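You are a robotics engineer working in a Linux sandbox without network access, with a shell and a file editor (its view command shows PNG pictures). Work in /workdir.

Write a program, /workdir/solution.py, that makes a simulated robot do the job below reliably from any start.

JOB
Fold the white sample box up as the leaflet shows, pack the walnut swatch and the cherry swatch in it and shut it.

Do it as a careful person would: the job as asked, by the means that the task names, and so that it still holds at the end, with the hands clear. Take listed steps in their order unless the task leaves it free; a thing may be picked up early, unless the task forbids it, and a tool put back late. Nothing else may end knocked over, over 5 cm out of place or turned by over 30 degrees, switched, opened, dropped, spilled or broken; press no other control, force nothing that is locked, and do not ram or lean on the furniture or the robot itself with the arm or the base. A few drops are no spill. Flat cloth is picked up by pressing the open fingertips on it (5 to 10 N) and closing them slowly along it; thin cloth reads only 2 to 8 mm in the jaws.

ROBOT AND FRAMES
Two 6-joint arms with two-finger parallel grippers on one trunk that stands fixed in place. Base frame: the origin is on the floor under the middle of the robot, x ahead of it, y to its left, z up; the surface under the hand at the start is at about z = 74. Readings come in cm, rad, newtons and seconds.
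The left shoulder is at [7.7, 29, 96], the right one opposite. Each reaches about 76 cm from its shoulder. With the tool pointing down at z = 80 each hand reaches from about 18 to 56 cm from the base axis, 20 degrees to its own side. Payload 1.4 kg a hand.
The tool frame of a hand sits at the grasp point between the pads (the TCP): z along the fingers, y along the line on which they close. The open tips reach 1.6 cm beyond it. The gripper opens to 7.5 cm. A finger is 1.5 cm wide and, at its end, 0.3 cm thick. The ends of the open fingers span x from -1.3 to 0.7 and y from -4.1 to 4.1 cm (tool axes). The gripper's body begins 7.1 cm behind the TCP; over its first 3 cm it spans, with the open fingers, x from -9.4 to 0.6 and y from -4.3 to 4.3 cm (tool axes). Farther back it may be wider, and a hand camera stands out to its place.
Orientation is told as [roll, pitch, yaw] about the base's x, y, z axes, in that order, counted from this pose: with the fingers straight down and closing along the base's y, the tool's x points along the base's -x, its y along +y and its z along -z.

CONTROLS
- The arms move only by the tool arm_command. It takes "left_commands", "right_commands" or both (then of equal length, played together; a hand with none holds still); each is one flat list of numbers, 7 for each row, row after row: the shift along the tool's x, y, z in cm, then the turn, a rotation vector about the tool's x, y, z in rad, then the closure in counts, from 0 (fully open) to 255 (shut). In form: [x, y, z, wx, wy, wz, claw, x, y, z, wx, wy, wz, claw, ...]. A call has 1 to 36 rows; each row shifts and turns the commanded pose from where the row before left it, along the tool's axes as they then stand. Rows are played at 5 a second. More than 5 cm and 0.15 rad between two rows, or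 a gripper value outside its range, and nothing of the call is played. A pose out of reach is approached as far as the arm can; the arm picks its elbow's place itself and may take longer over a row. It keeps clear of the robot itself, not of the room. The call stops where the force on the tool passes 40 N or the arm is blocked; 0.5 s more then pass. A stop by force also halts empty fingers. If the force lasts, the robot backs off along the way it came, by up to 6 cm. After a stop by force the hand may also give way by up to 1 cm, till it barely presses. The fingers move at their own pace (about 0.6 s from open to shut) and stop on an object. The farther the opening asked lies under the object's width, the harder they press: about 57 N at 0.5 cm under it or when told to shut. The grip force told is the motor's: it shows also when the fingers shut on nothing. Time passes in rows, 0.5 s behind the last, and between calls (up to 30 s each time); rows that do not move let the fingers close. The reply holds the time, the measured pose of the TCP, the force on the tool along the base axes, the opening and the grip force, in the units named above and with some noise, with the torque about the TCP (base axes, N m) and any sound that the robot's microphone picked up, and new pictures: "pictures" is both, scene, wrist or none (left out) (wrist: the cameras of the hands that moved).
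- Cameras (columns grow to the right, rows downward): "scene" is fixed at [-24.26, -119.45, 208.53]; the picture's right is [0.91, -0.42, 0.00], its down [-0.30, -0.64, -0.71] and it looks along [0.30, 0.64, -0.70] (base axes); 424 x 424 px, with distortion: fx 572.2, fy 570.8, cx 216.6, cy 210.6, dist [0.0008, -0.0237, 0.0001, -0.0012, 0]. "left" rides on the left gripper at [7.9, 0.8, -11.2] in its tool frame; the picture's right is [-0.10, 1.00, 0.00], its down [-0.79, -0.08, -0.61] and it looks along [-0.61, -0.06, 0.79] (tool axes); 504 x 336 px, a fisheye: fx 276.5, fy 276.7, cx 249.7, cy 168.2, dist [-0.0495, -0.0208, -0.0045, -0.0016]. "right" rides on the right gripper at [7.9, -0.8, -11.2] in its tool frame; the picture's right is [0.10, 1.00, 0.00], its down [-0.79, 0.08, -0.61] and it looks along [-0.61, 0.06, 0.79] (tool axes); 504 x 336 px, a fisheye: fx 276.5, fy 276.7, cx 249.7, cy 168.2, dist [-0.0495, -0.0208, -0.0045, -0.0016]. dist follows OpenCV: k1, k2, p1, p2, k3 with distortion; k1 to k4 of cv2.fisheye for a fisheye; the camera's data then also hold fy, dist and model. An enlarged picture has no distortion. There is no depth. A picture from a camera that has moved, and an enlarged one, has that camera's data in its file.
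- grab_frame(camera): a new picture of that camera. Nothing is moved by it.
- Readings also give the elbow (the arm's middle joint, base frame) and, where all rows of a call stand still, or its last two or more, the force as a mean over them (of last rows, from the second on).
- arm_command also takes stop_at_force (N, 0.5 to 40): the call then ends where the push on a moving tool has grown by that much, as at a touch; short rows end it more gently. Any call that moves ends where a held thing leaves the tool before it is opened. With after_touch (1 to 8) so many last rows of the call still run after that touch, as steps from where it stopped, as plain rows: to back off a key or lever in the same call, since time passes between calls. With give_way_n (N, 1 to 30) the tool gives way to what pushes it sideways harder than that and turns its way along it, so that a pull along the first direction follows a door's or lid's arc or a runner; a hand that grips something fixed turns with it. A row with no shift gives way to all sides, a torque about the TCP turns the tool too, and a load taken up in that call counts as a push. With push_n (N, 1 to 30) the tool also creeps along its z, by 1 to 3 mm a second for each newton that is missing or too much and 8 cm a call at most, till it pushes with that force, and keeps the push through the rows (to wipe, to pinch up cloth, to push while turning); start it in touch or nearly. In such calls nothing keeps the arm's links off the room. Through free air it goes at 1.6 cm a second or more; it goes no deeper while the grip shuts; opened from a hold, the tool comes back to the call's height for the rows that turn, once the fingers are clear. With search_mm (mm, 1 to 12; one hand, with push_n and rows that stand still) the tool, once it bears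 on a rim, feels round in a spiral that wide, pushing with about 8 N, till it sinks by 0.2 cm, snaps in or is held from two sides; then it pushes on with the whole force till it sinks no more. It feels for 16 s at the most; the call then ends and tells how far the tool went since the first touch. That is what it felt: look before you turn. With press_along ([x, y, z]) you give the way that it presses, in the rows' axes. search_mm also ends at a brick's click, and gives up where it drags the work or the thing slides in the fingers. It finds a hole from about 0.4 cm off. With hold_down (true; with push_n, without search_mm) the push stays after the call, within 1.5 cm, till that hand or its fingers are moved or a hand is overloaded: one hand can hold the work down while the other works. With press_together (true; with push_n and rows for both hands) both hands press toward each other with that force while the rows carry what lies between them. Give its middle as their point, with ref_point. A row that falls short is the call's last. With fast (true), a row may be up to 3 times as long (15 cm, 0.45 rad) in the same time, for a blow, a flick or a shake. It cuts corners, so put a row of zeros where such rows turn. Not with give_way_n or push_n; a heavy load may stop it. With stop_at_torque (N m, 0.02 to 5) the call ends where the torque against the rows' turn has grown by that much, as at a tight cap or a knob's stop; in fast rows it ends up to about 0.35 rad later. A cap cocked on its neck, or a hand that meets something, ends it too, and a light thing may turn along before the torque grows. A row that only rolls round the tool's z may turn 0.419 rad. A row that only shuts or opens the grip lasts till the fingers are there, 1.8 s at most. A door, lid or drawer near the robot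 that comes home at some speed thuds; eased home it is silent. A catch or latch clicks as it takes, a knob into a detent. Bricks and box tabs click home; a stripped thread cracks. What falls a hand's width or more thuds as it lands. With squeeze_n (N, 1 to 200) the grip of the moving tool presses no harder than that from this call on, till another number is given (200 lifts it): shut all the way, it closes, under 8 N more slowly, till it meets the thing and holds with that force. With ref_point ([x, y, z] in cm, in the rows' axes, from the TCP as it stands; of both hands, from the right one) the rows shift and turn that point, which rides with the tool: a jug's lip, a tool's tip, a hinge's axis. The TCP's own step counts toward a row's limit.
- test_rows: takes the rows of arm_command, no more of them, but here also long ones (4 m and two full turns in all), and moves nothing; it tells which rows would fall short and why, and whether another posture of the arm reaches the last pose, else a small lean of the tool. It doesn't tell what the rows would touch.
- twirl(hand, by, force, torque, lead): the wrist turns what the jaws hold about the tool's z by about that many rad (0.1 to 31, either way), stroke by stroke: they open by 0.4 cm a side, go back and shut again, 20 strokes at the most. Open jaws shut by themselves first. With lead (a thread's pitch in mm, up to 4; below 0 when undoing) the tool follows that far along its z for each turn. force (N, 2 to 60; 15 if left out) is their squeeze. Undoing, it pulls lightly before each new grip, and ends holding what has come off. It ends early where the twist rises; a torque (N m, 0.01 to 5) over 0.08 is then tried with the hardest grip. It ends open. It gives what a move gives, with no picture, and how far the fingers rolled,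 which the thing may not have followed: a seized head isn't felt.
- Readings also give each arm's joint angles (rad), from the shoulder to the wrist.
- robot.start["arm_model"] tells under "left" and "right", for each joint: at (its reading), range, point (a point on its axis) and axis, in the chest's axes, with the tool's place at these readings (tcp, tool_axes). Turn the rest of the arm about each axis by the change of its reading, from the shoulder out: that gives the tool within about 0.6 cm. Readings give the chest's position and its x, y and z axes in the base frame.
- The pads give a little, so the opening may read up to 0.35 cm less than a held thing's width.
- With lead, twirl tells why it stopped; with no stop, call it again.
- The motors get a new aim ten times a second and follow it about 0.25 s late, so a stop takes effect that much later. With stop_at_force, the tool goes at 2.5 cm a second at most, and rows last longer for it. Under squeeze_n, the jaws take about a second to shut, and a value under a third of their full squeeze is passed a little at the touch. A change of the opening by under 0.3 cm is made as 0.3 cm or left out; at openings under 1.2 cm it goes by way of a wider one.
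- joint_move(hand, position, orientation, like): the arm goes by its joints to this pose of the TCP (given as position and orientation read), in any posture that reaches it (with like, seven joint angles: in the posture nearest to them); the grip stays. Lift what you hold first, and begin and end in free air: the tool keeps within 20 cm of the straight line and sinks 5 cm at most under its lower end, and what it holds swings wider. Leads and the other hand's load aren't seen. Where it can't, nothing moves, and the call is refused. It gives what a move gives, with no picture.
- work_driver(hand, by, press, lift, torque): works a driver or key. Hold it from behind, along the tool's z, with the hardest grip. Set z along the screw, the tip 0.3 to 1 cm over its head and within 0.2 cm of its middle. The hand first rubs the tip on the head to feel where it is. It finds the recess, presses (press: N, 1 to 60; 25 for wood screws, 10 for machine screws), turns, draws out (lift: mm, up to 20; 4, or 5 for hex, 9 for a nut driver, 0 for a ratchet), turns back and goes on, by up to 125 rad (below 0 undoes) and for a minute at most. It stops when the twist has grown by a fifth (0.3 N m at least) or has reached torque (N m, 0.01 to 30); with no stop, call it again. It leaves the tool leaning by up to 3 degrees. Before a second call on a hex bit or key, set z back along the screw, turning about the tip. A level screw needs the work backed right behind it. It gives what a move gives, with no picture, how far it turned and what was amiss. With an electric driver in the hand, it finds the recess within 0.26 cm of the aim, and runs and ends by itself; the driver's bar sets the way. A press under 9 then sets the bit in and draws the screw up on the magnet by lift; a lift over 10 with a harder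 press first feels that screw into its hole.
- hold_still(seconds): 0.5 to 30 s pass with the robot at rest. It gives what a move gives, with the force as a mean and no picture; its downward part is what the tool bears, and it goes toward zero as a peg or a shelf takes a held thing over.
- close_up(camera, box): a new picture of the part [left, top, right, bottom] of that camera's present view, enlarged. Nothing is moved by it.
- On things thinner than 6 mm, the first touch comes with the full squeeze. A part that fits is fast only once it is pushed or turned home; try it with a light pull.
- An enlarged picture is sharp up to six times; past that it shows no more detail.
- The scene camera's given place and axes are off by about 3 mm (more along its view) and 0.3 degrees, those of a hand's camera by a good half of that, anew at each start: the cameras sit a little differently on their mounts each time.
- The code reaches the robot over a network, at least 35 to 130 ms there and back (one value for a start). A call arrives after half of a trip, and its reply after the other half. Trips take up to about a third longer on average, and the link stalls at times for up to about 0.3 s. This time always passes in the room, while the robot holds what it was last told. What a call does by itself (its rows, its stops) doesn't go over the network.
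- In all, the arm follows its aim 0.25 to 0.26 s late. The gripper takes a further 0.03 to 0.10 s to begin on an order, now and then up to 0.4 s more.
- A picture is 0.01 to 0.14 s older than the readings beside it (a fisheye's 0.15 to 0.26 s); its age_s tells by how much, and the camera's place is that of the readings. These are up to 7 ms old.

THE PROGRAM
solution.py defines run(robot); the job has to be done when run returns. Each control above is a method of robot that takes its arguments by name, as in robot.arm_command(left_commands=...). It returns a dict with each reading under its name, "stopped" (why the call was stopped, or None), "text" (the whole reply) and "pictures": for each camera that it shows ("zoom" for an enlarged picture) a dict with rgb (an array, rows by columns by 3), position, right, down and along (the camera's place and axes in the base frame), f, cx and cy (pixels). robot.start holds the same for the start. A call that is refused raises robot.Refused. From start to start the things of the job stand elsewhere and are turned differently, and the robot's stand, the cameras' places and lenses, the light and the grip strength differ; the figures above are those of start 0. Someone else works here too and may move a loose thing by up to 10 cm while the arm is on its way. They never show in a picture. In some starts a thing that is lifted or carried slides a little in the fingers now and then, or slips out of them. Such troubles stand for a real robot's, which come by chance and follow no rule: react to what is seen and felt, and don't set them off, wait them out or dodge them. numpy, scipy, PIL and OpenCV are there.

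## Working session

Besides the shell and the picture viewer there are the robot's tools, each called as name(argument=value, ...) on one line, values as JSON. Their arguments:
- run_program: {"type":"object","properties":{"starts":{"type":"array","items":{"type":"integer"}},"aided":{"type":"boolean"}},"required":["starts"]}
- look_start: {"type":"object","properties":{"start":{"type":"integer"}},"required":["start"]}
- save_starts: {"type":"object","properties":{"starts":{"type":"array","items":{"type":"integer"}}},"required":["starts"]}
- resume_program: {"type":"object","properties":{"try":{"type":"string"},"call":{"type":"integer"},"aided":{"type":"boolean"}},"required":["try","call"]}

Start 0 reads:
time_s: 0.0
left_position: [30.86, 12.41, 95.33]
left_orientation: [-0.009, 0.0, -0.004]
left_wrist_force: [-0.7, 0.4, -1.1]
left_moment: [-0.03, 0.0, 0.01]
left_gripper_width: 7.49
left_grip_force: 0.0
left_joint angles: [0.538, 0.265, 0.0, 1.63, 1.243, 1.562, 0.534]
left_elbow: [13.71, 25.4, 121.51]
right_position: [32.99, -51.8, 95.34]
right_orientation: [-0.012, -0.004, -0.002]
right_wrist_force: [0.1, -0.1, 0.4]
right_moment: [0.03, 0.0, -0.01]
right_gripper_width: 7.49
right_grip_force: 0.0
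right_joint angles: [-0.604, 0.421, 0.0, 1.417, 1.293, 1.58, -0.6]
right_elbow: [16.48, -37.31, 120.1]
chest position: [-0.01, -0.0, 96.01]
chest axes: [[1.0, 0.0, 0.0], [0.0, 1.0, 0.0], [0.0, 0.0, 1.0]]
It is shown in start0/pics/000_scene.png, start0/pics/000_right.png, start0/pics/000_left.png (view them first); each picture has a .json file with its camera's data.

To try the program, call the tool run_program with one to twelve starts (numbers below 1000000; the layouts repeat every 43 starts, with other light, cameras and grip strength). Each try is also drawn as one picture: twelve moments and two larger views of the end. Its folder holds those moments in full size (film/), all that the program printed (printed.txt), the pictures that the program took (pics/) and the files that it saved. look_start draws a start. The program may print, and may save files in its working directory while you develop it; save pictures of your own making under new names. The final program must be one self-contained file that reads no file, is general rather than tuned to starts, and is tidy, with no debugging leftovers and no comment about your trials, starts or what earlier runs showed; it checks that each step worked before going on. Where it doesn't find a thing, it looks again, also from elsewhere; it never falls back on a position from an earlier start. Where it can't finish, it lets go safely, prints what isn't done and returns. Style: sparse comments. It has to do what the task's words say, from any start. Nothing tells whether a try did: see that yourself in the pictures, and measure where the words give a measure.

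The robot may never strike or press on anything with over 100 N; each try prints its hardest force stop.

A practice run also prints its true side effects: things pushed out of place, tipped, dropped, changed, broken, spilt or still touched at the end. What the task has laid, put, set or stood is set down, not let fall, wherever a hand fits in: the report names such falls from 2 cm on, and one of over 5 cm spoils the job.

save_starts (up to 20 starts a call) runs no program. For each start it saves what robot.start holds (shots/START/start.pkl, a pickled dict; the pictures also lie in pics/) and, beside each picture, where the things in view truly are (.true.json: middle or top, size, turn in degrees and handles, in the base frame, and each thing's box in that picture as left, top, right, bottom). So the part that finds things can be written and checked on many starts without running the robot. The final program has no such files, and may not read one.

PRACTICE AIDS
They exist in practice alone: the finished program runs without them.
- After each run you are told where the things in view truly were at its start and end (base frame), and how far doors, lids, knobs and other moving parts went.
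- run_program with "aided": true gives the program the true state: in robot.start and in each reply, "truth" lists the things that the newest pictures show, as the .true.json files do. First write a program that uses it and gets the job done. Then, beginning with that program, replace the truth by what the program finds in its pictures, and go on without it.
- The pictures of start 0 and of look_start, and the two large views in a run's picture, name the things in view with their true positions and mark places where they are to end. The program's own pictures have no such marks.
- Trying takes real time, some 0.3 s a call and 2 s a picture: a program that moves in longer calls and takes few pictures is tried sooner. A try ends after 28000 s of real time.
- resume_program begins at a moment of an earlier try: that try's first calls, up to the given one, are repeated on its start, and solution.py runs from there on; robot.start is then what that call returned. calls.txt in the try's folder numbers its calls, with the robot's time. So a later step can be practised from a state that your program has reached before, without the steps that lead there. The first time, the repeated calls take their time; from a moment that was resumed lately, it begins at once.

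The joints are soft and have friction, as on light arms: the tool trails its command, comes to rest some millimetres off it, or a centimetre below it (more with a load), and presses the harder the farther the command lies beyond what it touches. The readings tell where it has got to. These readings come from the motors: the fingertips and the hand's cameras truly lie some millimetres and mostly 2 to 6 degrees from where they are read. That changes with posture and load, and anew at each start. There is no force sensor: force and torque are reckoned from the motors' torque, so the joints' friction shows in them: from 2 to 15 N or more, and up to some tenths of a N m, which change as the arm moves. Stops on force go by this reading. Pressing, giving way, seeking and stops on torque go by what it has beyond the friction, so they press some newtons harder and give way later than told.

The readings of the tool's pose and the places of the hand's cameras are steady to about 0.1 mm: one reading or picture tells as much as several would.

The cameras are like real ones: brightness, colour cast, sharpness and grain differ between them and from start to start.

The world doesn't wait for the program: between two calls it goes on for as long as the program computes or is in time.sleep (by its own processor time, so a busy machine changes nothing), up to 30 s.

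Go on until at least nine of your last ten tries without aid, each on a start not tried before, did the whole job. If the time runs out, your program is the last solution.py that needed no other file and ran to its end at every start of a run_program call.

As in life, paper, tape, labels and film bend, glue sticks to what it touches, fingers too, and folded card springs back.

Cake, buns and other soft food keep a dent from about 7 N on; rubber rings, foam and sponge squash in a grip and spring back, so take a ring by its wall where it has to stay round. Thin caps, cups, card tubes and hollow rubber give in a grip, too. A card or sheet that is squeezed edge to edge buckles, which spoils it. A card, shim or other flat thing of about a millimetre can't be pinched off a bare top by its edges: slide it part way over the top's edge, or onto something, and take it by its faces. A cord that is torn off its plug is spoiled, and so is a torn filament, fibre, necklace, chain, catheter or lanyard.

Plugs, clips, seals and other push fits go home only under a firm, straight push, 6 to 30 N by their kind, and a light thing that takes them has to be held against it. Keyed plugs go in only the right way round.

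```bash
cd /workdir; ls -laR . | head -50; for f in start0/pics/*.json; do echo $f; cat $f; echo; done; nproc; free -g; python3 -V
```

```text
.:
total 16
drwxr-xr-x  4 agent agent 4096 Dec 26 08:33 .
drwxr-xr-x 22 root  root  4096 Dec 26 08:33 ..
drwxr-xr-x  2 agent agent 4096 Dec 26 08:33 pics
drwxr-xr-x  3 agent agent 4096 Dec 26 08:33 start0

./pics:
total 8
drwxr-xr-x 2 agent agent 4096 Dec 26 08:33 .
drwxr-xr-x 4 agent agent 4096 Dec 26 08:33 ..

./start0:
total 12
drwxr-xr-x 3 agent agent 4096 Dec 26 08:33 .
drwxr-xr-x 4 agent agent 4096 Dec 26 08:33 ..
drwxr-xr-x 2 agent agent 4096 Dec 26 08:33 pics

./start0/pics:
total 836
drwxr-xr-x 2 agent agent   4096 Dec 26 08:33 .
drwxr-xr-x 3 agent agent   4096 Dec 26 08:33 ..
-rw-r--r-- 1 agent agent    277 Jan  1  1970 000_left.json
-rw-r--r-- 1 agent agent 277890 Jan  1  1970 000_left.png
-rw-r--r-- 1 agent agent    277 Jan  1  1970 000_right.json
-rw-r--r-- 1 agent agent 248707 Jan  1  1970 000_right.png
-rw-r--r-- 1 agent agent    278 Jan  1  1970 000_scene.json
-rw-r--r-- 1 agent agent 306250 Jan  1  1970 000_scene.png
start0/pics/000_left.json
{"position": [22.99, 13.31, 106.54], "right": [0.1007, 0.9949, -0.0079], "down": [0.7866, -0.0747, 0.6129], "along": [0.6092, -0.0679, -0.7901], "f": 276.5, "cx": 249.7, "cy": 168.2, "fy": 276.7, "dist": [-0.0495, -0.0208, -0.0045, -0.0016], "model": "fisheye", "age_s": 0.193}
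start0/pics/000_right.json
{"position": [25.05, -52.46, 106.63], "right": [-0.0956, 0.9954, -0.0116], "down": [0.7846, 0.0825, 0.6144], "along": [0.6126, 0.0496, -0.7888], "f": 276.5, "cx": 249.7, "cy": 168.2, "fy": 276.7, "dist": [-0.0495, -0.0208, -0.0045, -0.0016], "model": "fisheye", "age_s": 0.232}
start0/pics/000_scene.json
{"position": [-24.26, -119.45, 208.53], "right": [0.9057, -0.4239, 0.0], "down": [-0.2988, -0.6384, -0.7093], "along": [0.3007, 0.6425, -0.7049], "f": 572.2, "cx": 216.6, "cy": 210.6, "fy": 570.8, "dist": [0.0008, -0.0237, 0.0001, -0.0012, 0], "model": "radial", "age_s": 0.025}
2
               total        used        free      shared  buff/cache   available
Mem:               3           0           3           0           0           3
Swap:              0           0           0
Python 3.13.15
```

View /workdir/start0/pics/000_scene.png

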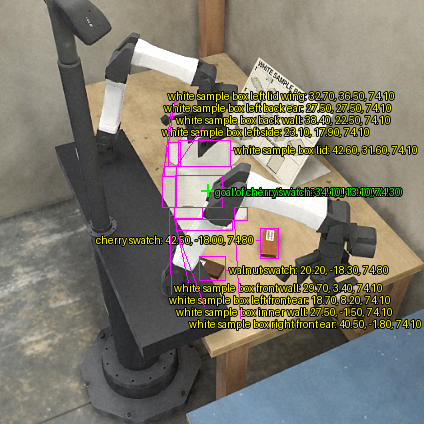

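View /workdir/start0/pics/000_right.png

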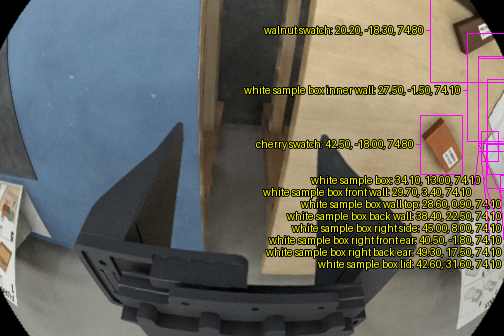

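View /workdir/start0/pics/000_left.png

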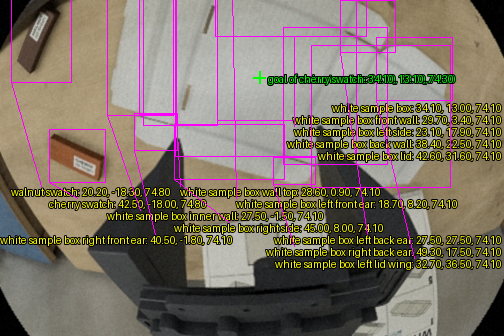

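save_starts(starts=[0,1,2,3,4,5,6,7,8,9,10,11,12,13,14,15,16,17,18,19])

```text
shots/0: start.pkl, pics/000_scene.true.json, pics/000_right.true.json, pics/000_left.true.json
shots/1: start.pkl, pics/000_scene.true.json, pics/000_right.true.json, pics/000_left.true.json
shots/2: start.pkl, pics/000_scene.true.json, pics/000_right.true.json, pics/000_left.true.json
shots/3: start.pkl, pics/000_scene.true.json, pics/000_right.true.json, pics/000_left.true.json
shots/4: start.pkl, pics/000_scene.true.json, pics/000_right.true.json, pics/000_left.true.json
shots/5: start.pkl, pics/000_scene.true.json, pics/000_right.true.json, pics/000_left.true.json
shots/6: start.pkl, pics/000_scene.true.json, pics/000_right.true.json, pics/000_left.true.json
shots/7: start.pkl, pics/000_scene.true.json, pics/000_right.true.json, pics/000_left.true.json
shots/8: start.pkl, pics/000_scene.true.json, pics/000_right.true.json, pics/000_left.true.json
shots/9: start.pkl, pics/000_scene.true.json, pics/000_right.true.json, pics/000_left.true.json
shots/10: start.pkl, pics/000_scene.true.json, pics/000_right.true.json, pics/000_left.true.json
shots/11: start.pkl, pics/000_scene.true.json, pics/000_right.true.json, pics/000_left.true.json
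shots/12: start.pkl, pics/000_scene.true.json, pics/000_right.true.json, pics/000_left.true.json
shots/13: start.pkl, pics/000_scene.true.json, pics/000_right.true.json, pics/000_left.true.json
shots/14: start.pkl, pics/000_scene.true.json, pics/000_right.true.json, pics/000_left.true.json
shots/15: start.pkl, pics/000_scene.true.json, pics/000_right.true.json, pics/000_left.true.json
shots/16: start.pkl, pics/000_scene.true.json, pics/000_right.true.json, pics/000_left.true.json
shots/17: start.pkl, pics/000_scene.true.json, pics/000_right.true.json, pics/000_left.true.json
shots/18: start.pkl, pics/000_scene.true.json, pics/000_right.true.json, pics/000_left.true.json
shots/19: start.pkl, pics/000_scene.true.json, pics/000_right.true.json, pics/000_left.true.json
```

```bash
cd /workdir; ls -la shots/0 shots/0/pics; cat shots/0/pics/000_scene.true.json; echo; python3 -c "
import pickle
d=pickle.load(open('shots/0/start.pkl','rb'))
for k,v in d.items():
    if k=='pictures':
        for c,p in v.items():
            print(c,{a:(b if a!='rgb' else b.shape) for a,b in p.items()})
    else: print(k,repr(v))
"
```

```text
shots/0:
total 1536
drwxr-xr-x  3 agent agent    4096 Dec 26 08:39 .
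drwxr-xr-x 22 agent agent    4096 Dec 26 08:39 ..
drwxr-xr-x  2 agent agent    4096 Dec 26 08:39 pics
-rw-r--r--  1 agent agent 1560366 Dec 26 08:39 start.pkl

shots/0/pics:
total 820
drwxr-xr-x 2 agent agent   4096 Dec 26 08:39 .
drwxr-xr-x 3 agent agent   4096 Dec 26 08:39 ..
-rw-r--r-- 1 agent agent    277 Jan  1  1970 000_left.json
-rw-r--r-- 1 agent agent 264557 Jan  1  1970 000_left.png
-rw-r--r-- 1 agent agent   3372 Jan  1  1970 000_left.true.json
-rw-r--r-- 1 agent agent    277 Jan  1  1970 000_right.json
-rw-r--r-- 1 agent agent 237269 Jan  1  1970 000_right.png
-rw-r--r-- 1 agent agent   3262 Jan  1  1970 000_right.true.json
-rw-r--r-- 1 agent agent    278 Jan  1  1970 000_scene.json
-rw-r--r-- 1 agent agent 302020 Jan  1  1970 000_scene.png
-rw-r--r-- 1 agent agent   3296 Jan  1  1970 000_scene.true.json
{"time_s": 0.0, "things": [{"name": "white sample box", "centre": [34.1, 13.0, 74.1], "size": [19.3, 16.3, 0.3], "yaw": -25.0, "tilt": 0, "foot_top_z": [74.0, 74.3], "box": [175, 175, 222, 207]}, {"name": "walnut swatch", "centre": [20.2, -18.3, 74.8], "size": [11.0, 4.8, 1.7], "yaw": 130.0, "tilt": 0, "foot_top_z": [74.0, 75.7], "box": [199, 256, 225, 280]}, {"name": "white sample box inside", "top": [34.1, 13.1, 74.3], "size": [16.6, 12.6], "yaw": -25.0}, {"name": "cherry swatch", "centre": [42.5, -18.0, 74.8], "size": [11.0, 4.8, 1.7], "yaw": 57.0, "tilt": 0, "foot_top_z": [74.0, 75.7], "box": [260, 228, 278, 258]}, {"name": "white sample box front wall", "centre": [29.7, 3.4, 74.1], "moves": "turns", "axis": [-0.91, 0.42, 0.0], "pivot": [30.7, 5.5, 74.1], "now": -0.0, "shut_open": [90.0, 0.0], "box": [174, 207, 202, 218]}, {"name": "white sample box left side", "centre": [23.1, 17.9, 74.1], "moves": "turns", "axis": [0.42, 0.91, 0.0], "pivot": [25.3, 17.0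, 74.1], "now": 0.0, "shut_open": [90.0, 0.0], "box": [162, 176, 176, 207]}, {"name": "white sample box wall top", "centre": [28.6, 0.9, 74.1], "moves": "turns", "axis": [-0.91, 0.42, 0.0], "pivot": [28.7, 1.3, 74.1], "now": -0.0, "shut_open": [90.0, 0.0]}, {"name": "white sample box back wall", "centre": [38.4, 22.5, 74.1], "moves": "turns", "axis": [0.91, -0.42, 0.0], "pivot": [37.4, 20.4, 74.1], "now": -0.0, "shut_open": [90.0, 0.0], "box": [176, 166, 231, 175]}, {"name": "white sample box left front ear", "centre": [18.7, 8.2, 74.1], "handles": [[18.6, 5.7, 74.1]], "moves": "turns", "axis": [-0.91, 0.42, 0.0], "pivot": [19.8, 10.9, 74.1], "now": -0.0, "shut_open": [90.0, 0.0], "box": [169, 207, 174, 215]}, {"name": "white sample box inner wall", "centre": [27.5, -1.5, 74.1], "handles": [[26.8, -2.8, 74.1]], "moves": "turns", "axis": [-0.91, 0.42, 0.0], "pivot": [28.4, 0.6, 74.1], "now": 0.0, "shut_open": [90.0, 0.0], "box": [176, 219, 232, 230]}, {"name": "white sample box right side", "centre": [45.0, 8.0, 74.1], "moves": "turns", "axis": [-0.42, -0.91, 0.0], "pivot": [42.8, 9.0, 74.1], "now": 0.0, "shut_open": [90.0, 0.0]}, {"name": "white sample box left back ear", "centre": [27.5, 27.5, 74.1], "handles": [[29.2, 28.9, 74.1]], "moves": "turns", "axis": [0.91, -0.42, 0.0], "pivot": [26.3, 25.1, 74.1], "now": 0.0, "shut_open": [90.0, 0.0], "box": [164, 166, 176, 176]}, {"name": "white sample box right front ear", "centre": [40.5, -1.8, 74.1], "handles": [[39.2, -3.7, 74.1]], "moves": "turns", "axis": [-0.91, 0.42, 0.0], "pivot": [41.8, 0.8, 74.1], "now": -0.0, "shut_open": [90.0, 0.0], "box": [234, 207, 247, 220]}, {"name": "white sample box right back ear", "centre": [49.3, 17.5, 74.1], "handles": [[49.8, 19.5, 74.1]], "moves": "turns", "axis": [0.91, -0.42, 0.0],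 "pivot": [48.3, 15.1, 74.1], "now": 0.0, "shut_open": [90.0, 0.0]}, {"name": "white sample box lid", "centre": [42.6, 31.6, 74.1], "moves": "turns", "axis": [0.91, -0.42, 0.0], "pivot": [39.4, 24.7, 74.1], "now": 0.0, "shut_open": [90.0, 0.0], "box": [178, 140, 230, 166]}, {"name": "white sample box left lid wing", "centre": [32.7, 36.5, 74.1], "handles": [[32.0, 38.0, 74.1]], "moves": "turns", "axis": [0.42, 0.91, 0.0], "pivot": [34.2, 35.5, 74.1], "now": 0.0, "shut_open": [90.0, 0.0], "box": [168, 142, 180, 166]}]}
stopped None
text 'time_s: 0.0\nleft_position: [30.86, 12.41, 95.33]\nleft_orientation: [-0.009, 0.0, -0.004]\nleft_wrist_force: [-0.7, 0.4, -1.1]\nleft_moment: [-0.03, 0.0, 0.01]\nleft_gripper_width: 7.49\nleft_grip_force: 0.0\nleft_joint angles: [0.538, 0.265, 0.0, 1.63, 1.243, 1.562, 0.534]\nleft_elbow: [13.71, 25.4, 121.51]\nright_position: [32.99, -51.8, 95.34]\nright_orientation: [-0.012, -0.004, -0.002]\nright_wrist_force: [0.1, -0.1, 0.4]\nright_moment: [0.03, 0.0, -0.01]\nright_gripper_width: 7.49\nright_grip_force: 0.0\nright_joint angles: [-0.604, 0.421, 0.0, 1.417, 1.293, 1.58, -0.6]\nright_elbow: [16.48, -37.31, 120.1]\nchest position: [-0.01, -0.0, 96.01]\nchest axes: [[1.0, 0.0, 0.0], [0.0, 1.0, 0.0], [0.0, 0.0, 1.0]]'
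time_s 0.0
left_position [30.86, 12.41, 95.33]
left_orientation [-0.009, 0.0, -0.004]
left_wrist_force [-0.7, 0.4, -1.1]
left_moment [-0.03, 0.0, 0.01]
left_gripper_width 7.49
left_grip_force 0.0
left_joint angles [0.538, 0.265, 0.0, 1.63, 1.243, 1.562, 0.534]
left_elbow [13.71, 25.4, 121.51]
right_position [32.99, -51.8, 95.34]
right_orientation [-0.012, -0.004, -0.002]
right_wrist_force [0.1, -0.1, 0.4]
right_moment [0.03, 0.0, -0.01]
right_gripper_width 7.49
right_grip_force 0.0
right_joint angles [-0.604, 0.421, 0.0, 1.417, 1.293, 1.58, -0.6]
right_elbow [16.48, -37.31, 120.1]
chest position [-0.01, -0.0, 96.01]
chest axes [[1.0, 0.0, 0.0], [0.0, 1.0, 0.0], [0.0, 0.0, 1.0]]
scene {'position': array([ -24.26, -119.45,  208.53]), 'right': array([ 0.9057, -0.4239,  0.    ]), 'down': array([-0.2988, -0.6384, -0.7093]), 'along': array([ 0.3007,  0.6425, -0.7049]), 'f': 572.2, 'cx': 216.6, 'cy': 210.6, 'fy': 570.8, 'dist': array([ 0.0008, -0.0237,  0.0001, -0.0012,  0.    ]), 'model': 'radial', 'age_s': 0.025, 'rgb': (424, 424, 3)}
right {'position': array([ 25.05, -52.46, 106.63]), 'right': array([-0.0956,  0.9954, -0.0116]), 'down': array([0.7846, 0.0825, 0.6144]), 'along': array([ 0.6126,  0.0496, -0.7888]), 'f': 276.5, 'cx': 249.7, 'cy': 168.2, 'fy': 276.7, 'dist': array([-0.0495, -0.0208, -0.0045, -0.0016]), 'model': 'fisheye', 'age_s': 0.232, 'rgb': (336, 504, 3)}
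left {'position': array([ 22.99,  13.31, 106.54]), 'right': array([ 0.1007,  0.9949, -0.0079]), 'down': array([ 0.7866, -0.0747,  0.6129]), 'along': array([ 0.6092, -0.0679, -0.7901]), 'f': 276.5, 'cx': 249.7, 'cy': 168.2, 'fy': 276.7, 'dist': array([-0.0495, -0.0208, -0.0045, -0.0016]), 'model': 'fisheye', 'age_s': 0.193, 'rgb': (336, 504, 3)}
arm_model {'left': {'at': [0.53774, 0.26494, 0.0, 1.62961, 1.2425, 1.56277, 0.53372], 'range': [[-2.58309, 3.01942], [-1.53589, 2.05949], [0.0, 0.0], [0.03491, 3.05433], [-1.53589, 1.53589], [0.03491, 3.10669], [-2.05949, 2.05949]], 'point': [[6.0, 30.0, -4.09], [7.72, 28.97, 0.0], [7.72, 28.97, 0.0], [13.65, 25.43, 25.48], [35.24, 12.56, 23.37], [38.67, 10.52, 15.99], [35.27, 12.51, 12.44]], 'axis': [[0.0, 0.0, -1.0], [0.5122, 0.8589, 0.0], [0.0, 0.0, 0.0], [0.5122, 0.8589, 0.0], [0.5122, 0.8589, 0.0], [0.8589, -0.5122, 0.0044], [0.0003, 0.0092, 1.0]], 'slides': [False, False, False, False, False, False, False], 'tcp': [30.87, 12.41, -0.66], 'tool_axes': [[-1.0, 0.004, 0.0003], [0.004, 1.0, -0.0092], [-0.0003, -0.0092, -1.0]]}, 'right': {'at': [-0.60371, 0.42115, 0.0, 1.41791, 1.29259, 1.579, -0.60127], 'range': [[-2.58309, 3.01942], [-1.53589, 2.05949], [0.0, 0.0], [0.03491, 3.05433], [-1.53589, 1.53589], [0.03491, 3.10669], [-2.05949, 2.05949]], 'point': [[6.0, -30.0, -4.09], [7.65, -31.13, 0.0], [7.65, -31.13, 0.0], [16.53, -37.26, 24.09], [37.29, -51.57, 23.38], [40.6, -53.86, 16.02], [37.36, -51.66, 12.45]], 'axis': [[0.0, 0.0, 1.0], [0.5677, 0.8232, 0.0], [0.0, 0.0, 0.0], [0.5677, 0.8232, 0.0], [0.5677, 0.8232, 0.0], [-0.8232, 0.5677, -0.0099], [0.0034, -0.0124, -0.9999]], 'slides': [False, False, False, False, False, False, False], 'tcp': [33.01, -51.81, -0.66], 'tool_axes': [[-1.0, 0.0025, -0.0035], [0.0026, 0.9999, -0.0124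], [0.0034, -0.0124, -0.9999]]}}
```

save_starts(starts=[20,21,22,23,24,25,26,27,28,29,30,31,32,33,34,35,36,37,38,39])

```text
shots/20: start.pkl, pics/000_scene.true.json, pics/000_right.true.json, pics/000_left.true.json
shots/21: start.pkl, pics/000_scene.true.json, pics/000_right.true.json, pics/000_left.true.json
shots/22: start.pkl, pics/000_scene.true.json, pics/000_right.true.json, pics/000_left.true.json
shots/23: start.pkl, pics/000_scene.true.json, pics/000_right.true.json, pics/000_left.true.json
shots/24: start.pkl, pics/000_scene.true.json, pics/000_right.true.json, pics/000_left.true.json
shots/25: start.pkl, pics/000_scene.true.json, pics/000_right.true.json, pics/000_left.true.json
shots/26: start.pkl, pics/000_scene.true.json, pics/000_right.true.json, pics/000_left.true.json
shots/27: start.pkl, pics/000_scene.true.json, pics/000_right.true.json, pics/000_left.true.json
shots/28: start.pkl, pics/000_scene.true.json, pics/000_right.true.json, pics/000_left.true.json
shots/29: start.pkl, pics/000_scene.true.json, pics/000_right.true.json, pics/000_left.true.json
shots/30: start.pkl, pics/000_scene.true.json, pics/000_right.true.json, pics/000_left.true.json
shots/31: start.pkl, pics/000_scene.true.json, pics/000_right.true.json, pics/000_left.true.json
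shots/32: start.pkl, pics/000_scene.true.json, pics/000_right.true.json, pics/000_left.true.json
shots/33: start.pkl, pics/000_scene.true.json, pics/000_right.true.json, pics/000_left.true.json
shots/34: start.pkl, pics/000_scene.true.json, pics/000_right.true.json, pics/000_left.true.json
shots/35: start.pkl, pics/000_scene.true.json, pics/000_right.true.json, pics/000_left.true.json
shots/36: start.pkl, pics/000_scene.true.json, pics/000_right.true.json, pics/000_left.true.json
shots/37: start.pkl, pics/000_scene.true.json, pics/000_right.true.json, pics/000_left.true.json
shots/38: start.pkl, pics/000_scene.true.json, pics/000_right.true.json, pics/000_left.true.json
shots/39: start.pkl, pics/000_scene.true.json, pics/000_right.true.json, pics/000_left.true.json
```

```bash
cd /workdir; mkdir -p view; cat > mont.py <<'E'
import sys, cv2, numpy as np
def mont(files, out, cols=3, scale=1.0, labels=None):
    ims=[cv2.imread(f) if isinstance(f,str) else f for f in files]
    ims=[cv2.resize(i,None,fx=scale,fy=scale,interpolation=cv2.INTER_CUBIC if scale>1 else cv2.INTER_AREA) for i in ims]
    h=max(i.shape[0] for i in ims); w=max(i.shape[1] for i in ims)
    rows=(len(ims)+cols-1)//cols
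    M=np.zeros((rows*h,cols*w,3),np.uint8)
    for k,i in enumerate(ims):
        r,c=divmod(k,cols)
        M[r*h:r*h+i.shape[0],c*w:c*w+i.shape[1]]=i
        lab=labels[k] if labels else (files[k][-28:] if isinstance(files[k],str) else str(k))
        cv2.putText(M,lab,(c*w+3,r*h+12),cv2.FONT_HERSHEY_SIMPLEX,0.42,(0,255,255),1,cv2.LINE_AA)
    cv2.imwrite(out,M)
if __name__=='__main__':
    mont(sys.argv[4:],sys.argv[1],int(sys.argv[2]),float(sys.argv[3]))
E
python3 mont.py view/a.png 4 1 shots/{0,1,2,3,4,5,6,7,8,9,10,11}/pics/000_scene.png
python3 mont.py view/b.png 1 2.5 shots/0/pics/000_left.png
python3 - <<'E'
import json,pickle
for s in range(40):
    T={}
    for c in ['scene','left','right']:
        for t in json.load(open(f'shots/{s}/pics/000_{c}.true.json'))['things']:
            T[t['name']]=t
    d=pickle.load(open(f'shots/{s}/start.pkl','rb'))
    b=T['white sample box']
    print(s,b['centre'],b['size'],b['yaw'],[ (n,t['centre'],t.get('size'),t.get('yaw')) for n,t in T.items() if 'white' not in n], len(T), d['left_position'], d['right_position'])
E
```

```text
0 [34.1, 13.0, 74.1] [19.3, 16.3, 0.3] -25.0 [('walnut swatch', [20.2, -18.3, 74.8], [11.0, 4.8, 1.7], 130.0), ('cherry swatch', [42.5, -18.0, 74.8], [11.0, 4.8, 1.7], 57.0)] 16 [30.86, 12.41, 95.33] [32.99, -51.8, 95.34]
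1 [37.0, 28.5, 74.1] [19.3, 16.3, 0.3] 27.0 [('walnut swatch', [22.5, -15.4, 74.8], [11.0, 4.8, 1.7], -48.0), ('cherry swatch', [24.0, 6.8, 74.8], [11.0, 4.8, 1.7], 144.0)] 16 [36.56, 32.8, 95.29] [27.19, -0.61, 95.36]
2 [41.0, 10.6, 74.1] [19.3, 16.3, 0.3] -29.0 [('walnut swatch', [33.8, -26.5, 74.8], [11.0, 4.8, 1.7], -171.0), ('cherry swatch', [37.3, -14.4, 74.8], [11.0, 4.8, 1.7], 152.0)] 16 [31.79, 10.57, 95.19] [24.03, -48.58, 97.24]
3 [51.2, 5.1, 74.1] [19.3, 16.3, 0.3] 7.0 [('walnut swatch', [36.1, -19.3, 74.8], [11.0, 4.8, 1.7], -137.0), ('cherry swatch', [49.6, -21.4, 74.8], [11.0, 4.8, 1.7], -44.0)] 8 [27.76, 44.03, 100.9] [24.17, -48.18, 101.41]
4 [31.6, 4.3, 74.1] [19.3, 16.3, 0.3] -8.0 [('walnut swatch', [24.8, -22.7, 74.8], [11.0, 4.8, 1.7], -11.0), ('cherry swatch', [57.7, -10.7, 74.8], [11.0, 4.8, 1.7], -110.0)] 16 [26.84, 5.38, 95.25] [37.39, -19.12, 95.19]
5 [35.5, 24.1, 74.1] [19.3, 16.3, 0.3] 38.0 [('walnut swatch', [24.6, -10.4, 74.8], [11.0, 4.8, 1.7], 90.0), ('cherry swatch', [38.0, -14.0, 74.8], [11.0, 4.8, 1.7], -125.0)] 16 [28.86, 26.77, 100.17] [27.12, -2.19, 95.17]
6 [43.7, 19.5, 74.1] [19.3, 16.3, 0.3] -18.0 [('walnut swatch', [47.2, -23.7, 74.8], [11.0, 4.8, 1.7], 53.0), ('cherry swatch', [58.4, -10.0, 74.8], [11.0, 4.8, 1.7], 140.0)] 16 [31.29, 11.38, 95.24] [33.25, -51.61, 95.22]
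7 [40.9, 9.3, 74.1] [19.3, 16.3, 0.3] -18.0 [('walnut swatch', [34.1, -21.2, 74.8], [11.0, 4.8, 1.7], 62.0), ('cherry swatch', [57.4, -14.9, 74.8], [11.0, 4.8, 1.7], -67.0)] 16 [32.04, 8.91, 95.41] [31.75, -53.21, 95.32]
8 [37.5, -1.7, 74.1] [19.3, 16.3, 0.3] -7.0 [('walnut swatch', [33.0, -30.0, 74.8], [11.0, 4.8, 1.7], -140.0), ('cherry swatch', [59.9, -26.9, 74.8], [11.0, 4.8, 1.7], 103.0)] 16 [30.06, 39.84, 94.92] [31.37, -23.97, 99.4]
9 [45.2, -1.7, 74.1] [19.3, 16.3, 0.3] -30.0 [('walnut swatch', [41.2, -34.0, 74.8], [11.0, 4.8, 1.7], 160.0), ('cherry swatch', [59.5, -25.9, 74.8], [11.0, 4.8, 1.7], -142.0)] 16 [26.97, 5.03, 95.25] [35.72, -31.12, 95.22]
10 [34.1, 3.8, 74.1] [19.3, 16.3, 0.3] -5.0 [('walnut swatch', [30.0, -24.7, 74.8], [11.0, 4.8, 1.7], 166.0), ('cherry swatch', [59.6, -24.0, 74.8], [11.0, 4.8, 1.7], -180.0)] 16 [27.22, 3.42, 95.38] [37.5, -24.0, 95.28]
11 [41.9, 12.7, 74.1] [19.3, 16.3, 0.3] -3.0 [('walnut swatch', [37.3, -25.7, 74.8], [11.0, 4.8, 1.7], -38.0), ('cherry swatch', [58.8, -20.7, 74.8], [11.0, 4.8, 1.7], 63.0)] 16 [31.32, 11.99, 99.21] [31.97, -53.54, 95.32]
12 [28.2, 6.1, 74.1] [19.3, 16.3, 0.3] -6.0 [('walnut swatch', [35.7, -20.2, 74.8], [11.0, 4.8, 1.7], 55.0), ('cherry swatch', [48.6, -20.9, 74.8], [11.0, 4.8, 1.7], 146.0)] 16 [26.73, 5.24, 95.28] [33.32, -21.04, 95.19]
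13 [34.1, 25.3, 74.1] [19.3, 16.3, 0.3] -2.0 [('walnut swatch', [32.4, -2.4, 74.8], [11.0, 4.8, 1.7], 87.0), ('cherry swatch', [45.3, -9.1, 74.8], [11.0, 4.8, 1.7], -22.0)] 16 [36.75, 30.32, 95.19] [30.53, -38.55, 94.9]
14 [26.1, 15.4, 74.1] [19.3, 16.3, 0.3] 25.0 [('walnut swatch', [21.5, -15.6, 74.8], [11.0, 4.8, 1.7], 142.0), ('cherry swatch', [37.2, -13.2, 74.8], [11.0, 4.8, 1.7], -108.0), ('leaflet', [58.2, 34.7, 87.3], [42.0, 19.3, 26.5], -78.0)] 16 [31.38, 11.25, 97.98] [25.22, -10.15, 101.79]
15 [48.0, 12.0, 74.1] [19.3, 16.3, 0.3] -7.0 [('walnut swatch', [45.1, -23.4, 74.8], [11.0, 4.8, 1.7], -33.0), ('cherry swatch', [59.5, -16.1, 74.8], [11.0, 4.8, 1.7], -135.0)] 11 [32.93, 51.95, 95.23] [26.14, -46.68, 100.16]
16 [37.8, 3.7, 74.1] [19.3, 16.3, 0.3] -4.0 [('walnut swatch', [24.0, -32.3, 74.8], [11.0, 4.8, 1.7], -159.0), ('cherry swatch', [40.2, -25.6, 74.8], [11.0, 4.8, 1.7], 27.0)] 16 [30.54, 38.54, 95.0] [26.21, -29.49, 95.25]
17 [36.6, 11.7, 74.1] [19.3, 16.3, 0.3] -7.0 [('walnut swatch', [25.5, -19.9, 74.8], [11.0, 4.8, 1.7], 129.0), ('cherry swatch', [40.2, -22.7, 74.8], [11.0, 4.8, 1.7], -127.0)] 16 [25.52, 10.18, 100.97] [30.23, -13.77, 101.23]
18 [31.9, 13.8, 74.1] [19.3, 16.3, 0.3] 14.0 [('walnut swatch', [25.3, -18.1, 74.8], [11.0, 4.8, 1.7], 115.0), ('cherry swatch', [42.0, -12.3, 74.8], [11.0, 4.8, 1.7], 100.0)] 16 [31.19, 12.15, 95.21] [29.56, -15.41, 98.29]
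19 [29.9, 6.6, 74.1] [19.3, 16.3, 0.3] -17.0 [('walnut swatch', [27.5, -27.6, 74.8], [11.0, 4.8, 1.7], -122.0), ('cherry swatch', [41.2, -18.2, 74.8], [11.0, 4.8, 1.7], -37.0)] 16 [26.41, 6.47, 98.46] [32.3, -22.68, 99.36]
20 [38.3, 18.9, 74.1] [19.3, 16.3, 0.3] -5.0 [('walnut swatch', [44.1, -10.6, 74.8], [11.0, 4.8, 1.7], -78.0), ('cherry swatch', [66.3, -7.0, 74.8], [11.0, 4.8, 1.7], -146.0)] 16 [28.83, 16.77, 102.47] [28.92, -42.46, 100.06]
21 [29.7, 14.4, 74.1] [19.3, 16.3, 0.3] 2.0 [('walnut swatch', [32.4, -13.7, 74.8], [11.0, 4.8, 1.7], -158.0), ('cherry swatch', [37.9, -30.8, 74.8], [11.0, 4.8, 1.7], -14.0)] 16 [29.86, 15.11, 98.14] [30.31, -13.86, 99.05]
22 [36.8, -1.0, 74.1] [19.3, 16.3, 0.3] 18.0 [('walnut swatch', [23.0, -27.2, 74.8], [11.0, 4.8, 1.7], 59.0), ('cherry swatch', [48.7, -23.7, 74.8], [11.0, 4.8, 1.7], -160.0)] 16 [27.26, 2.2, 98.49] [32.79, -29.1, 95.19]
23 [37.5, 17.0, 74.1] [19.3, 16.3, 0.3] -4.0 [('walnut swatch', [37.0, -12.4, 74.8], [11.0, 4.8, 1.7], -171.0), ('cherry swatch', [52.6, -22.3, 74.8], [11.0, 4.8, 1.7], -125.0)] 16 [34.91, 18.37, 95.35] [32.19, -7.72, 95.28]
24 [47.5, 10.1, 74.1] [19.3, 16.3, 0.3] 7.0 [('walnut swatch', [35.2, -13.5, 74.8], [11.0, 4.8, 1.7], 155.0), ('cherry swatch', [48.3, -21.7, 74.8], [11.0, 4.8, 1.7], -46.0)] 11 [33.11, 51.79, 95.31] [25.95, -46.78, 99.05]
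25 [24.9, 4.5, 74.1] [19.3, 16.3, 0.3] 5.0 [('walnut swatch', [36.2, -29.2, 74.8], [11.0, 4.8, 1.7], -106.0), ('cherry swatch', [43.8, -12.2, 74.8], [11.0, 4.8, 1.7], -179.0)] 16 [32.48, 7.19, 95.45] [32.43, -22.33, 98.36]
26 [35.9, 7.7, 74.1] [19.3, 16.3, 0.3] -29.0 [('walnut swatch', [28.6, -21.7, 74.8], [11.0, 4.8, 1.7], -48.0), ('cherry swatch', [54.3, -19.5, 74.8], [11.0, 4.8, 1.7], -127.0)] 16 [31.56, 11.35, 95.2] [24.63, -48.06, 102.16]
27 [29.7, 16.5, 74.1] [19.3, 16.3, 0.3] 10.0 [('walnut swatch', [22.4, -9.9, 74.8], [11.0, 4.8, 1.7], -105.0), ('cherry swatch', [45.6, -15.8, 74.8], [11.0, 4.8, 1.7], 173.0)] 16 [31.96, 23.29, 101.58] [28.54, -43.01, 98.88]
28 [38.7, 23.4, 74.1] [19.3, 16.3, 0.3] -4.0 [('walnut swatch', [33.5, -9.3, 74.8], [11.0, 4.8, 1.7], 2.0), ('cherry swatch', [51.7, -3.8, 74.8], [11.0, 4.8, 1.7], -17.0)] 16 [33.32, 30.34, 99.94] [30.08, -40.32, 97.46]
29 [37.2, 10.2, 74.1] [19.3, 16.3, 0.3] 1.0 [('walnut swatch', [20.8, -15.3, 74.8], [11.0, 4.8, 1.7], 103.0), ('cherry swatch', [40.7, -21.4, 74.8], [11.0, 4.8, 1.7], 104.0)] 16 [31.24, 11.45, 95.25] [36.02, -16.0, 95.21]
30 [43.8, 14.3, 74.1] [19.3, 16.3, 0.3] 28.0 [('walnut swatch', [25.6, -6.0, 74.8], [11.0, 4.8, 1.7], -90.0), ('cherry swatch', [56.0, -15.7, 74.8], [11.0, 4.8, 1.7], -175.0)] 16 [34.96, 18.16, 95.22] [33.6, -51.31, 95.34]
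31 [32.4, 11.9, 74.1] [19.3, 16.3, 0.3] 3.0 [('walnut swatch', [55.0, 4.5, 74.8], [11.0, 4.8, 1.7], -140.0), ('cherry swatch', [51.4, -15.3, 74.8], [11.0, 4.8, 1.7], 4.0)] 16 [35.76, 16.47, 95.23] [28.29, -43.93, 97.35]
32 [40.4, 19.4, 74.1] [19.3, 16.3, 0.3] 13.0 [('walnut swatch', [50.1, -8.0, 74.8], [11.0, 4.8, 1.7], -12.0), ('cherry swatch', [38.3, -18.1, 74.8], [11.0, 4.8, 1.7], -31.0)] 16 [37.76, 24.29, 95.26] [35.95, -48.12, 95.24]
33 [32.5, 15.1, 74.1] [19.3, 16.3, 0.3] 22.0 [('walnut swatch', [23.0, -21.7, 74.8], [11.0, 4.8, 1.7], -92.0), ('cherry swatch', [41.5, -17.4, 74.8], [11.0, 4.8, 1.7], -95.0)] 16 [31.57, 11.3, 97.83] [35.27, -17.45, 95.21]
34 [34.4, 25.6, 74.1] [19.3, 16.3, 0.3] 15.0 [('walnut swatch', [28.4, -8.8, 74.8], [11.0, 4.8, 1.7], -98.0), ('cherry swatch', [42.8, 0.8, 74.8], [11.0, 4.8, 1.7], 88.0)] 16 [29.25, 26.46, 102.51] [30.83, -37.83, 95.06]
35 [45.8, 12.5, 74.1] [19.3, 16.3, 0.3] 16.0 [('walnut swatch', [38.7, -31.5, 74.8], [11.0, 4.8, 1.7], -40.0), ('cherry swatch', [56.3, -24.6, 74.8], [11.0, 4.8, 1.7], 47.0)] 16 [24.96, 11.24, 102.27] [30.75, -54.27, 95.49]
36 [32.3, 5.4, 74.1] [19.3, 16.3, 0.3] -10.0 [('walnut swatch', [20.7, -32.6, 74.8], [11.0, 4.8, 1.7], 53.0), ('cherry swatch', [33.8, -27.1, 74.8], [11.0, 4.8, 1.7], 125.0)] 16 [26.76, 4.75, 99.14] [36.57, -35.44, 95.19]
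37 [49.1, 18.3, 74.1] [19.3, 16.3, 0.3] 25.0 [('walnut swatch', [32.6, -6.7, 74.8], [11.0, 4.8, 1.7], -136.0), ('cherry swatch', [51.3, -16.6, 74.8], [11.0, 4.8, 1.7], 117.0)] 16 [29.7, 15.35, 97.6] [35.56, -48.59, 95.31]
38 [28.4, 12.0, 74.1] [19.3, 16.3, 0.3] -16.0 [('walnut swatch', [23.8, -9.5, 74.8], [11.0, 4.8, 1.7], -25.0), ('cherry swatch', [37.6, -14.1, 74.8], [11.0, 4.8, 1.7], -27.0), ('leaflet', [59.6, 9.4, 87.3], [42.0, 19.3, 26.5], -81.0)] 16 [35.81, 16.41, 95.34] [31.67, -10.42, 95.36]
39 [40.8, 13.3, 74.1] [19.3, 16.3, 0.3] 10.0 [('walnut swatch', [41.8, -13.7, 74.8], [11.0, 4.8, 1.7], 11.0), ('cherry swatch', [59.0, -26.9, 74.8], [11.0, 4.8, 1.7], 176.0)] 16 [35.92, 16.1, 95.21] [32.59, -52.39, 95.21]
```

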